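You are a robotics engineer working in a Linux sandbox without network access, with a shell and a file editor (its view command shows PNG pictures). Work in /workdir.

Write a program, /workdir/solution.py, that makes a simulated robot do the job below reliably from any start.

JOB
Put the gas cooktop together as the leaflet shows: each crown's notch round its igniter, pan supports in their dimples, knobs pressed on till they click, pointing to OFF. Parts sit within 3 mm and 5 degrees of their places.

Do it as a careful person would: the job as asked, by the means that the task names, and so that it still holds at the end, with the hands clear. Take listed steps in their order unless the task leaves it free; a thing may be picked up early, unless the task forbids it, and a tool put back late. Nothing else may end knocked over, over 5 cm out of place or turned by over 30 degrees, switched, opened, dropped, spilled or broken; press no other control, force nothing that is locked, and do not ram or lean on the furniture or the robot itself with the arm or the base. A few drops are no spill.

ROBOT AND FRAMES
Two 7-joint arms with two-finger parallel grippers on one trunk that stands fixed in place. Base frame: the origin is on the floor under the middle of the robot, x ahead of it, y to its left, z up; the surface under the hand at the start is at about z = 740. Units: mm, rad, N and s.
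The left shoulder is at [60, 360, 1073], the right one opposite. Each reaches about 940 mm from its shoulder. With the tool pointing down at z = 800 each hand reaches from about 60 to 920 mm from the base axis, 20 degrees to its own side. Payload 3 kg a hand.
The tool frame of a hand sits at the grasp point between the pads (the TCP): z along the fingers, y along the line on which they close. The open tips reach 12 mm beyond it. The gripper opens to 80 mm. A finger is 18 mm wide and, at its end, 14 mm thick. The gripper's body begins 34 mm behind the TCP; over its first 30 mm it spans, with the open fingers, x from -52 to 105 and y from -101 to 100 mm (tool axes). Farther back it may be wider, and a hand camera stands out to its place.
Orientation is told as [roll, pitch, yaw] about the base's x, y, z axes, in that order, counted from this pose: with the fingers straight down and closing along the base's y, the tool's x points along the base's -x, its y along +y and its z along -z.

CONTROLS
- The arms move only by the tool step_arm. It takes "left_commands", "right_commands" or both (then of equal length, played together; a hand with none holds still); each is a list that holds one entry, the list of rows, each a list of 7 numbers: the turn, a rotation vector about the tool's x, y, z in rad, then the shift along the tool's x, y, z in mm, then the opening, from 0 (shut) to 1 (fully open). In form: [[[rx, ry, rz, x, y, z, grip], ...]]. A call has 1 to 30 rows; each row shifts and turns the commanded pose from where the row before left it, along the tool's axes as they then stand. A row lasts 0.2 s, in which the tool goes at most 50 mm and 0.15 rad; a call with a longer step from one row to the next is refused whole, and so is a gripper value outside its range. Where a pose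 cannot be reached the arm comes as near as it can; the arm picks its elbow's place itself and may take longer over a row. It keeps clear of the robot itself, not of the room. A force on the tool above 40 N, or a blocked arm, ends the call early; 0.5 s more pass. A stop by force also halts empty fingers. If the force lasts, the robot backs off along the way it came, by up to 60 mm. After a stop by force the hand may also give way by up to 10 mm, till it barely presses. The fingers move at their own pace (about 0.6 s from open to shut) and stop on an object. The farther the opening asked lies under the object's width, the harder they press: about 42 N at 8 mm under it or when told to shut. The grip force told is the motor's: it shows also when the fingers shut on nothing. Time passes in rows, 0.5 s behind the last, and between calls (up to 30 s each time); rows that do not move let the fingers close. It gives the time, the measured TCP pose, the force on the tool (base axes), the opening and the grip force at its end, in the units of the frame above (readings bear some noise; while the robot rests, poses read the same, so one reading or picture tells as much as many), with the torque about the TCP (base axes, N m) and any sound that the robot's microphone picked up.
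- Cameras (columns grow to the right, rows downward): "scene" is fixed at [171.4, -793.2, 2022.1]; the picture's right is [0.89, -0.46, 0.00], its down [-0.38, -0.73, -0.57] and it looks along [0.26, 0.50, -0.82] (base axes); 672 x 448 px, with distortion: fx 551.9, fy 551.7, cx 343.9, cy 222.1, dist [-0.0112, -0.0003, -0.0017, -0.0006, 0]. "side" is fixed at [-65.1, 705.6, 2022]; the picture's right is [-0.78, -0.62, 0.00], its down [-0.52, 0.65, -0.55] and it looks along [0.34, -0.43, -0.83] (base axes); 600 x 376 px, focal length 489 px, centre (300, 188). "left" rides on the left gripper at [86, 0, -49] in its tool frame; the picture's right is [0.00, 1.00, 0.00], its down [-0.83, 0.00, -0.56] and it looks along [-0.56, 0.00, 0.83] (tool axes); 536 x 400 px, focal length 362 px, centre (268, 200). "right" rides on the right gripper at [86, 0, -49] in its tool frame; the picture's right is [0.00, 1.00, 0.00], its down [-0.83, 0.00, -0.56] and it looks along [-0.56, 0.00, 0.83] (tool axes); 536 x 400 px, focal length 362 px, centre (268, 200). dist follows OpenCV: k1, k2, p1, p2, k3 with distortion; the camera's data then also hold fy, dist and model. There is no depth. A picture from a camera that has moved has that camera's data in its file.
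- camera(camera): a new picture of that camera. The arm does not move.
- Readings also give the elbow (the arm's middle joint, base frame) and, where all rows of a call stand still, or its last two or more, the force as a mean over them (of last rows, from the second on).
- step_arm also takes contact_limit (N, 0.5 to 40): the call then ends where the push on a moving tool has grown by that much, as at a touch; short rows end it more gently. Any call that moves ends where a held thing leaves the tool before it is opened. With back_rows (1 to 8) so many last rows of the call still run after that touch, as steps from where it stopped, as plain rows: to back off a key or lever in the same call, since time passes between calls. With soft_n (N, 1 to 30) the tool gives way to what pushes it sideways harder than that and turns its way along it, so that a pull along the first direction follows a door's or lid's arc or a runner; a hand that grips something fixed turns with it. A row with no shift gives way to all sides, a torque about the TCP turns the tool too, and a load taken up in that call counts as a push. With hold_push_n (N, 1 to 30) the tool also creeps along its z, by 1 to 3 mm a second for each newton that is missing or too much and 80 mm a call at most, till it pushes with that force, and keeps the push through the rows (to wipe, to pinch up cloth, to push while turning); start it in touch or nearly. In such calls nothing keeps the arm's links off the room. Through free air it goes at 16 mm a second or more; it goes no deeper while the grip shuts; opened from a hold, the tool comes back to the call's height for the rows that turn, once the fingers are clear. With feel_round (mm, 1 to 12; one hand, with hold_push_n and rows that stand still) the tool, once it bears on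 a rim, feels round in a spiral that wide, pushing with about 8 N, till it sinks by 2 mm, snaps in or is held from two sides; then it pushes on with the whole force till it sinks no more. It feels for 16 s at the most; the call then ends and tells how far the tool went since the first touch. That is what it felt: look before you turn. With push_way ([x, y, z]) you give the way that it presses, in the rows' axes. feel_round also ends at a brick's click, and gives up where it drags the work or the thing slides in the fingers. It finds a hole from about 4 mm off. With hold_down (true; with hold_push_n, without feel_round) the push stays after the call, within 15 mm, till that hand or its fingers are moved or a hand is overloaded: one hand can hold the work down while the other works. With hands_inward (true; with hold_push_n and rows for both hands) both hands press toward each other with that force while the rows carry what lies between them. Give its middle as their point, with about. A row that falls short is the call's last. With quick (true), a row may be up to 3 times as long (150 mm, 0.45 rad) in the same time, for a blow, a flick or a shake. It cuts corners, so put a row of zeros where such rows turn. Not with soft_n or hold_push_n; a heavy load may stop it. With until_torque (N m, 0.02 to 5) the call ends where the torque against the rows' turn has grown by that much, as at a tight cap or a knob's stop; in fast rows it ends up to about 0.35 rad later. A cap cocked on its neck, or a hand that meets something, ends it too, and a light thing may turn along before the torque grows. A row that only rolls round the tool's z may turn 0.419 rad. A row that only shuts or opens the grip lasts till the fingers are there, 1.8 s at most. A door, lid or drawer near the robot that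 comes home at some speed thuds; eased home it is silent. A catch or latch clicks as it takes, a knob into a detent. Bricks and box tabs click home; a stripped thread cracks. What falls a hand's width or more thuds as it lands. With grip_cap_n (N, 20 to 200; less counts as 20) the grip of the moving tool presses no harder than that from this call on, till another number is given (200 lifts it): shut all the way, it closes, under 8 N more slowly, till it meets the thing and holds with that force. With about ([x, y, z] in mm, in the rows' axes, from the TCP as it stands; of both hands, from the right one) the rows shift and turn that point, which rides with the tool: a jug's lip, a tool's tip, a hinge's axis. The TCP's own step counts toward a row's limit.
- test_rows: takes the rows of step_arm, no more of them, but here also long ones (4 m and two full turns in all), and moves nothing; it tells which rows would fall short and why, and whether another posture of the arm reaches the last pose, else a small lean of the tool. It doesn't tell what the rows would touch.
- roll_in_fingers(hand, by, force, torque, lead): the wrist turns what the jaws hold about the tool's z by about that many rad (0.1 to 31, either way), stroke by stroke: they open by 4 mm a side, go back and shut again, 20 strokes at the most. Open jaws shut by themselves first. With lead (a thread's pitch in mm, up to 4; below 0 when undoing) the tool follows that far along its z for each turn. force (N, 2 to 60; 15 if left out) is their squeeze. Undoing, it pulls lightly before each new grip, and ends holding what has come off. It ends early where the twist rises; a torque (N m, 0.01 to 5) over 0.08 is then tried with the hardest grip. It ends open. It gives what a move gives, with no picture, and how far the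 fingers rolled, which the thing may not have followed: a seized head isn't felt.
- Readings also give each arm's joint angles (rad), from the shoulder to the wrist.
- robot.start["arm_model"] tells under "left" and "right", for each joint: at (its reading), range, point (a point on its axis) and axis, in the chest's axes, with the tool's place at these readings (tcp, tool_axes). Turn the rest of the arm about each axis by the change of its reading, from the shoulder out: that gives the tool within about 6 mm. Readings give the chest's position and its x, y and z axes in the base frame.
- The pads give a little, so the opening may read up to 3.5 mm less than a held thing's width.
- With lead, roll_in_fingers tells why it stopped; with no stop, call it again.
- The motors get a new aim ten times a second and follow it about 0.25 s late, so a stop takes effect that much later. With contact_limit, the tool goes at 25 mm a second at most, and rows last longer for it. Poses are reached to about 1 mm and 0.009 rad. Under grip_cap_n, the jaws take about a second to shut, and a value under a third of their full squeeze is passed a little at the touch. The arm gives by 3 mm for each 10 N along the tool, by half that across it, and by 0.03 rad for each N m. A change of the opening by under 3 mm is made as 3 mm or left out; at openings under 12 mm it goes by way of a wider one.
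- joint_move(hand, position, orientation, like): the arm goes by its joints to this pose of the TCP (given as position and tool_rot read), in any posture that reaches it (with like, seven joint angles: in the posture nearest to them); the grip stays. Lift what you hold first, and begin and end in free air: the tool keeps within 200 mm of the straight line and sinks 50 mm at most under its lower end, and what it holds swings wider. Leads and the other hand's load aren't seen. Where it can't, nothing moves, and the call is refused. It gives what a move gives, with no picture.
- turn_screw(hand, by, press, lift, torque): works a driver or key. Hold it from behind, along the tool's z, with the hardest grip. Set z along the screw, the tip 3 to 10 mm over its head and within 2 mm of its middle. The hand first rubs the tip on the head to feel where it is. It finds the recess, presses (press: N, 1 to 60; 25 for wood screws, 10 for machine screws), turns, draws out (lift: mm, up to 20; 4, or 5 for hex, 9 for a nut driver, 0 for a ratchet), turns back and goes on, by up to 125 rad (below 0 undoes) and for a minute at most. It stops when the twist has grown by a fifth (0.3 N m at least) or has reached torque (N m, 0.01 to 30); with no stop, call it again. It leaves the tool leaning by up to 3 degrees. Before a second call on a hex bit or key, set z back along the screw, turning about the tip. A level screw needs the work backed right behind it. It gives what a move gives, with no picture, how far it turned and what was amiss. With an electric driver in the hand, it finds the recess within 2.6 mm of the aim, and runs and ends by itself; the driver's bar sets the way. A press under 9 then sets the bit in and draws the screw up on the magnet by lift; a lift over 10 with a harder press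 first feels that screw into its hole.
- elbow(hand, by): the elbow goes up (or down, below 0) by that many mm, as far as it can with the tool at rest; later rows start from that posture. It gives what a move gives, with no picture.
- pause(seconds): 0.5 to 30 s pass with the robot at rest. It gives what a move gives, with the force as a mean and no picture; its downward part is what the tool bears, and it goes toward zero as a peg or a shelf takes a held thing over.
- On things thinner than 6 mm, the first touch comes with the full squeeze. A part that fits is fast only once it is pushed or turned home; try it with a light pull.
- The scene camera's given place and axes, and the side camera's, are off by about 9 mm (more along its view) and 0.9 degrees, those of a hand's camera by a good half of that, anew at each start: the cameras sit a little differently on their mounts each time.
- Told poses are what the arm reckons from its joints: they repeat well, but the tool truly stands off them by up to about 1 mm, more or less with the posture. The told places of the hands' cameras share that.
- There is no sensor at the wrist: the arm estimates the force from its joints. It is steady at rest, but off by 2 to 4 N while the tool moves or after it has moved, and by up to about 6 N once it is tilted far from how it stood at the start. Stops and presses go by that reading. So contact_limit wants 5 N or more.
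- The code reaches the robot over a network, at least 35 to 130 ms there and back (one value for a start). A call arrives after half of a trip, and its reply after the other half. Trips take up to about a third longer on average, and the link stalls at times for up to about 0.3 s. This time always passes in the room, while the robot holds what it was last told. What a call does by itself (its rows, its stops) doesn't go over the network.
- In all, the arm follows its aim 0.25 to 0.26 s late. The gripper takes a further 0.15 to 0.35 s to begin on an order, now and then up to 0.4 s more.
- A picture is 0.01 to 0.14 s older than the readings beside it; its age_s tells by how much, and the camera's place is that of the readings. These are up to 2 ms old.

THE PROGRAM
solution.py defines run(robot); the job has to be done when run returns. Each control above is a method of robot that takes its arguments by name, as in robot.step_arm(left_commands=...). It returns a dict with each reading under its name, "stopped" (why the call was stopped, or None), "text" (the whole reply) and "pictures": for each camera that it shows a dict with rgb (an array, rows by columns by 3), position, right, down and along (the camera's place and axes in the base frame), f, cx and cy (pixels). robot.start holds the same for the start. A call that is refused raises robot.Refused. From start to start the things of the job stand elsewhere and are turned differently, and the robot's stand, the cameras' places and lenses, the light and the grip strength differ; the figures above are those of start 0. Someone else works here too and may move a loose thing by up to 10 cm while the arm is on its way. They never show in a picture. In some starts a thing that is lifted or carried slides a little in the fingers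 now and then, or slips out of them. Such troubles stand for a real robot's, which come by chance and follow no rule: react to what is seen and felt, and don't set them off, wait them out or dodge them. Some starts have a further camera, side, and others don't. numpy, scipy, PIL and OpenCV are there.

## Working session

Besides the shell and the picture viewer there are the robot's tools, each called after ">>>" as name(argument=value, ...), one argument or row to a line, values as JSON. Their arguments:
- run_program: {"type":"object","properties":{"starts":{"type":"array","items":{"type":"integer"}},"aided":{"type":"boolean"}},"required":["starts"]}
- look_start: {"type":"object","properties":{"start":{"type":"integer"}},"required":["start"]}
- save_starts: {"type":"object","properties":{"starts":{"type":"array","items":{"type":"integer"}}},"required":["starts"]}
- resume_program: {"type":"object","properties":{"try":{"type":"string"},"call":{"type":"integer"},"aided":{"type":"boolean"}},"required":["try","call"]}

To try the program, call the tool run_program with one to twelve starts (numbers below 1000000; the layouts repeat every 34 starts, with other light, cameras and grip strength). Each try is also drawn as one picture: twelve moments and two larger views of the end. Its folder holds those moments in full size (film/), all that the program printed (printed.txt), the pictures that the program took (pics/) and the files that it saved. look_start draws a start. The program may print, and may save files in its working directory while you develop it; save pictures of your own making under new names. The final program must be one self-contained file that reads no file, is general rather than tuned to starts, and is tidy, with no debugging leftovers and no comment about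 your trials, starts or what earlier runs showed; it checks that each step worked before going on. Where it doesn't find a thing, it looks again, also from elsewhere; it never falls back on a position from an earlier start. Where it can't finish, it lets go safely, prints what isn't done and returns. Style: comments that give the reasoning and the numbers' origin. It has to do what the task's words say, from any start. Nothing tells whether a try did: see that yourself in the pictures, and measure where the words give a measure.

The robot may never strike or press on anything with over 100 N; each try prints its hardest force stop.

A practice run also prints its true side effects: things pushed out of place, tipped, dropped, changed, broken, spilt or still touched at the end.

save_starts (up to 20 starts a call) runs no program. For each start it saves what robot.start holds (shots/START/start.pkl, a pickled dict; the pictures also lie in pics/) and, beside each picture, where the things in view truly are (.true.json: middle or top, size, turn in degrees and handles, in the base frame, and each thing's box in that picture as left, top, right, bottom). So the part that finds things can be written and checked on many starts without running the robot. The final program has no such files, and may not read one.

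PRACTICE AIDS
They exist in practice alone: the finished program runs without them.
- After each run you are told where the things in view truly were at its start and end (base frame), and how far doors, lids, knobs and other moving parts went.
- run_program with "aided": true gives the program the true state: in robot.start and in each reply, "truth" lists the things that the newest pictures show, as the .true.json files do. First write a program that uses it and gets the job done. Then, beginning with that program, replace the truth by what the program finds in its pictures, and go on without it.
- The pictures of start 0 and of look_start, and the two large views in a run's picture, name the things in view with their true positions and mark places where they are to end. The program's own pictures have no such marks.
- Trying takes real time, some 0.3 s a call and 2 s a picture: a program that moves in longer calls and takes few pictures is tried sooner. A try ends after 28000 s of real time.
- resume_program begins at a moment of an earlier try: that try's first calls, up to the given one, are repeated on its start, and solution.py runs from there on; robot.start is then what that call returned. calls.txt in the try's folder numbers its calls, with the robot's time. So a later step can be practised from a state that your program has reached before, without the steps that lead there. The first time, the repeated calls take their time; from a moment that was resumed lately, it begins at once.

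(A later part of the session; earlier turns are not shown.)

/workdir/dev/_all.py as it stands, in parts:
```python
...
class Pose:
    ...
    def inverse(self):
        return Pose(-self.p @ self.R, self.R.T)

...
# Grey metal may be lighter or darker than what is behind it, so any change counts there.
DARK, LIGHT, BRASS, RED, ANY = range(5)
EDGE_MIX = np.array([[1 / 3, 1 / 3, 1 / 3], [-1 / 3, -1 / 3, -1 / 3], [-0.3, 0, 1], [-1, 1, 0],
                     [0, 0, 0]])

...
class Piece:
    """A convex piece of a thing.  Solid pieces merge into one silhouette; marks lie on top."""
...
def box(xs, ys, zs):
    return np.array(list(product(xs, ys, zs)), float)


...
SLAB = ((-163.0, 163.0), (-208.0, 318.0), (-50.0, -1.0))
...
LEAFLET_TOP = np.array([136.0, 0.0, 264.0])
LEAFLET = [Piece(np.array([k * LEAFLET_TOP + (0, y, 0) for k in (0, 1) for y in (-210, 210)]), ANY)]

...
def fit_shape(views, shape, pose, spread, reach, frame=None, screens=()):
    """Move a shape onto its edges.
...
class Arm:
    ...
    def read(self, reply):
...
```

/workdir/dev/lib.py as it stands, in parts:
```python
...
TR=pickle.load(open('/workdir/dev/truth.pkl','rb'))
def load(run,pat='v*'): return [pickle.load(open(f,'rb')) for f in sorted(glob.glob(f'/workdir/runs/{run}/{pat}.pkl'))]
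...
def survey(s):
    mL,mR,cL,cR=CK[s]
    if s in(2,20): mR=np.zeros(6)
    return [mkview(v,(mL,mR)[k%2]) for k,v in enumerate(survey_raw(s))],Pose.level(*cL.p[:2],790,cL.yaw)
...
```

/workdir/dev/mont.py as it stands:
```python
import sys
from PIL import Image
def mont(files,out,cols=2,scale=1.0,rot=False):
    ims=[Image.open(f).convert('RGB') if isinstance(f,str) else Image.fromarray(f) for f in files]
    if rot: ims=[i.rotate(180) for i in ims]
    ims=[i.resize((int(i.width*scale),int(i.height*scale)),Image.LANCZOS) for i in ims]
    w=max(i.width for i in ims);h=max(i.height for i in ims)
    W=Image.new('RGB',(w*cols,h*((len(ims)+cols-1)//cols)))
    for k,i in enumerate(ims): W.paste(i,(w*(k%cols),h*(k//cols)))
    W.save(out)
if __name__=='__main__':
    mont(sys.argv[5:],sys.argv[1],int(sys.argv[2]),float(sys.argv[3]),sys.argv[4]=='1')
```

View /workdir/v/a.png

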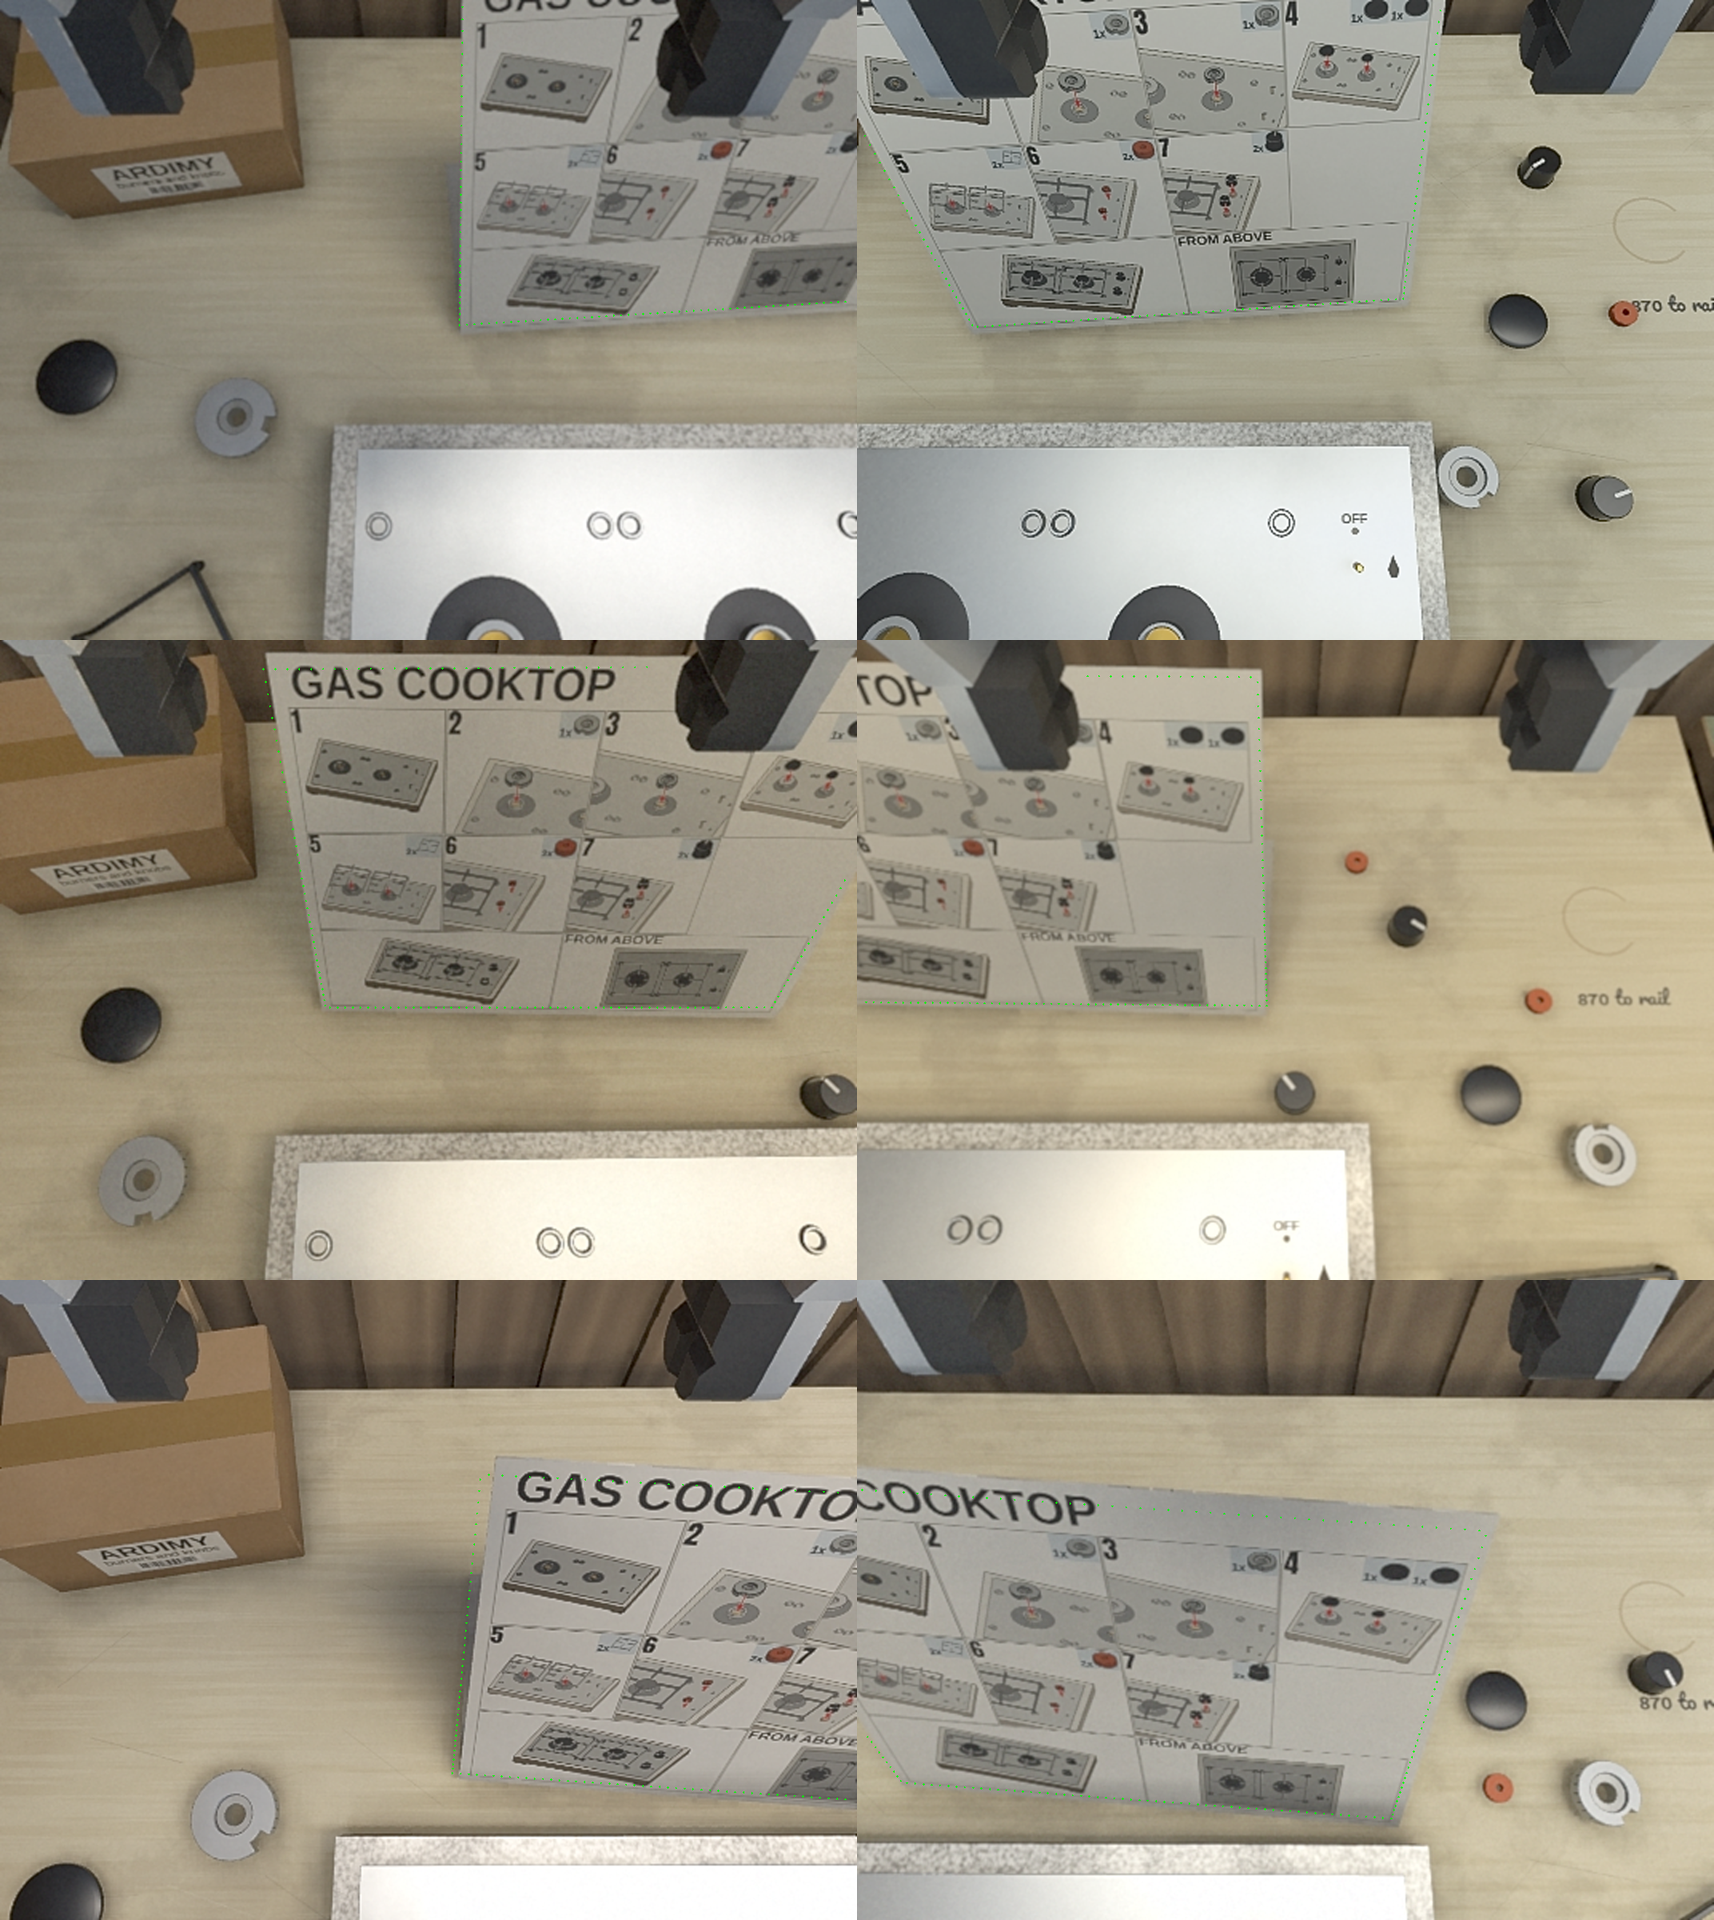

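```bash
cd /workdir && python - <<'E'
s=open('/workdir/src/10_shapes.py').read()
s=s.replace('''DARK, LIGHT, BRASS, RED, ANY = range(5)
EDGE_MIX = np.array([[1 / 3, 1 / 3, 1 / 3], [-1 / 3, -1 / 3, -1 / 3], [-0.3, 0, 1], [-1, 1, 0],
                     [0, 0, 0]])''','''DARK, LIGHT, BRASS, RED, PAPER, ANY = range(6)
EDGE_MIX = np.array([[1 / 3, 1 / 3, 1 / 3], [-1 / 3, -1 / 3, -1 / 3], [-0.3, 0, 1], [-1, 1, 0],
                     [1, 0, -1], [0, 0, 0]])''')
s=s.replace("for y in (-210, 210)]), ANY)]","for y in (-210, 210)]), PAPER)]")
open('/workdir/src/10_shapes.py','w').write(s)
E
cat > /tmp/a.py <<'E'
import sys; sys.path.insert(0,'/workdir/dev')
from lib import *
import _all
LF=pickle.load(open('/workdir/dev/lf.pkl','rb'))
D=[(survey(s),LF[s],s) for s in range(0,34,2)]
for top in [(136,264),(146,264),(156,264),(166,264),(146,256),(126,264)]:
    sh=[Piece(np.array([k*np.array([top[0],0,top[1]])+(0,y,0) for k in(0,1) for y in(-210,210)]),PAPER)]
    M=[];E=[]
    for (vs,ck),p,s in D:
        f=fit_shape([vs[k] for k in (2,3,4,5)],sh,p,(10,10,0,0,0,.05),10,screens=[ck(box(*SLAB))]); M.append(f.match)
        E+=[np.r_[f.pose.inverse()(x['centre'])[:2],x['yaw']+90-np.degrees(f.pose.yaw)] for x in TR[s] if x['name']=='leaflet']
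    print(top,np.mean(M).round(2),np.min(M).round(2),np.mean(E,0).round(1),np.std(E,0).round(1))
E
python /tmp/a.py
```

```text
(136, 264) 0.46 0.29 [95.4 -0.5 -0.1] [1.7 2.9 0.5]
(146, 264) 0.49 0.36 [94.9  0.1 -0.2] [2.  3.  0.4]
(156, 264) 0.49 0.34 [95.8  0.6 -0.1] [2.2 3.1 0.4]
(166, 264) 0.44 0.28 [95.4  0.5 -0.2] [2.2 3.6 0.5]
(146, 256) 0.48 0.34 [95.5  0.5 -0.1] [2.  3.  0.4]
(126, 264) 0.43 0.27 [95.3 -1.1 -0.1] [1.7 3.  0.5]
```

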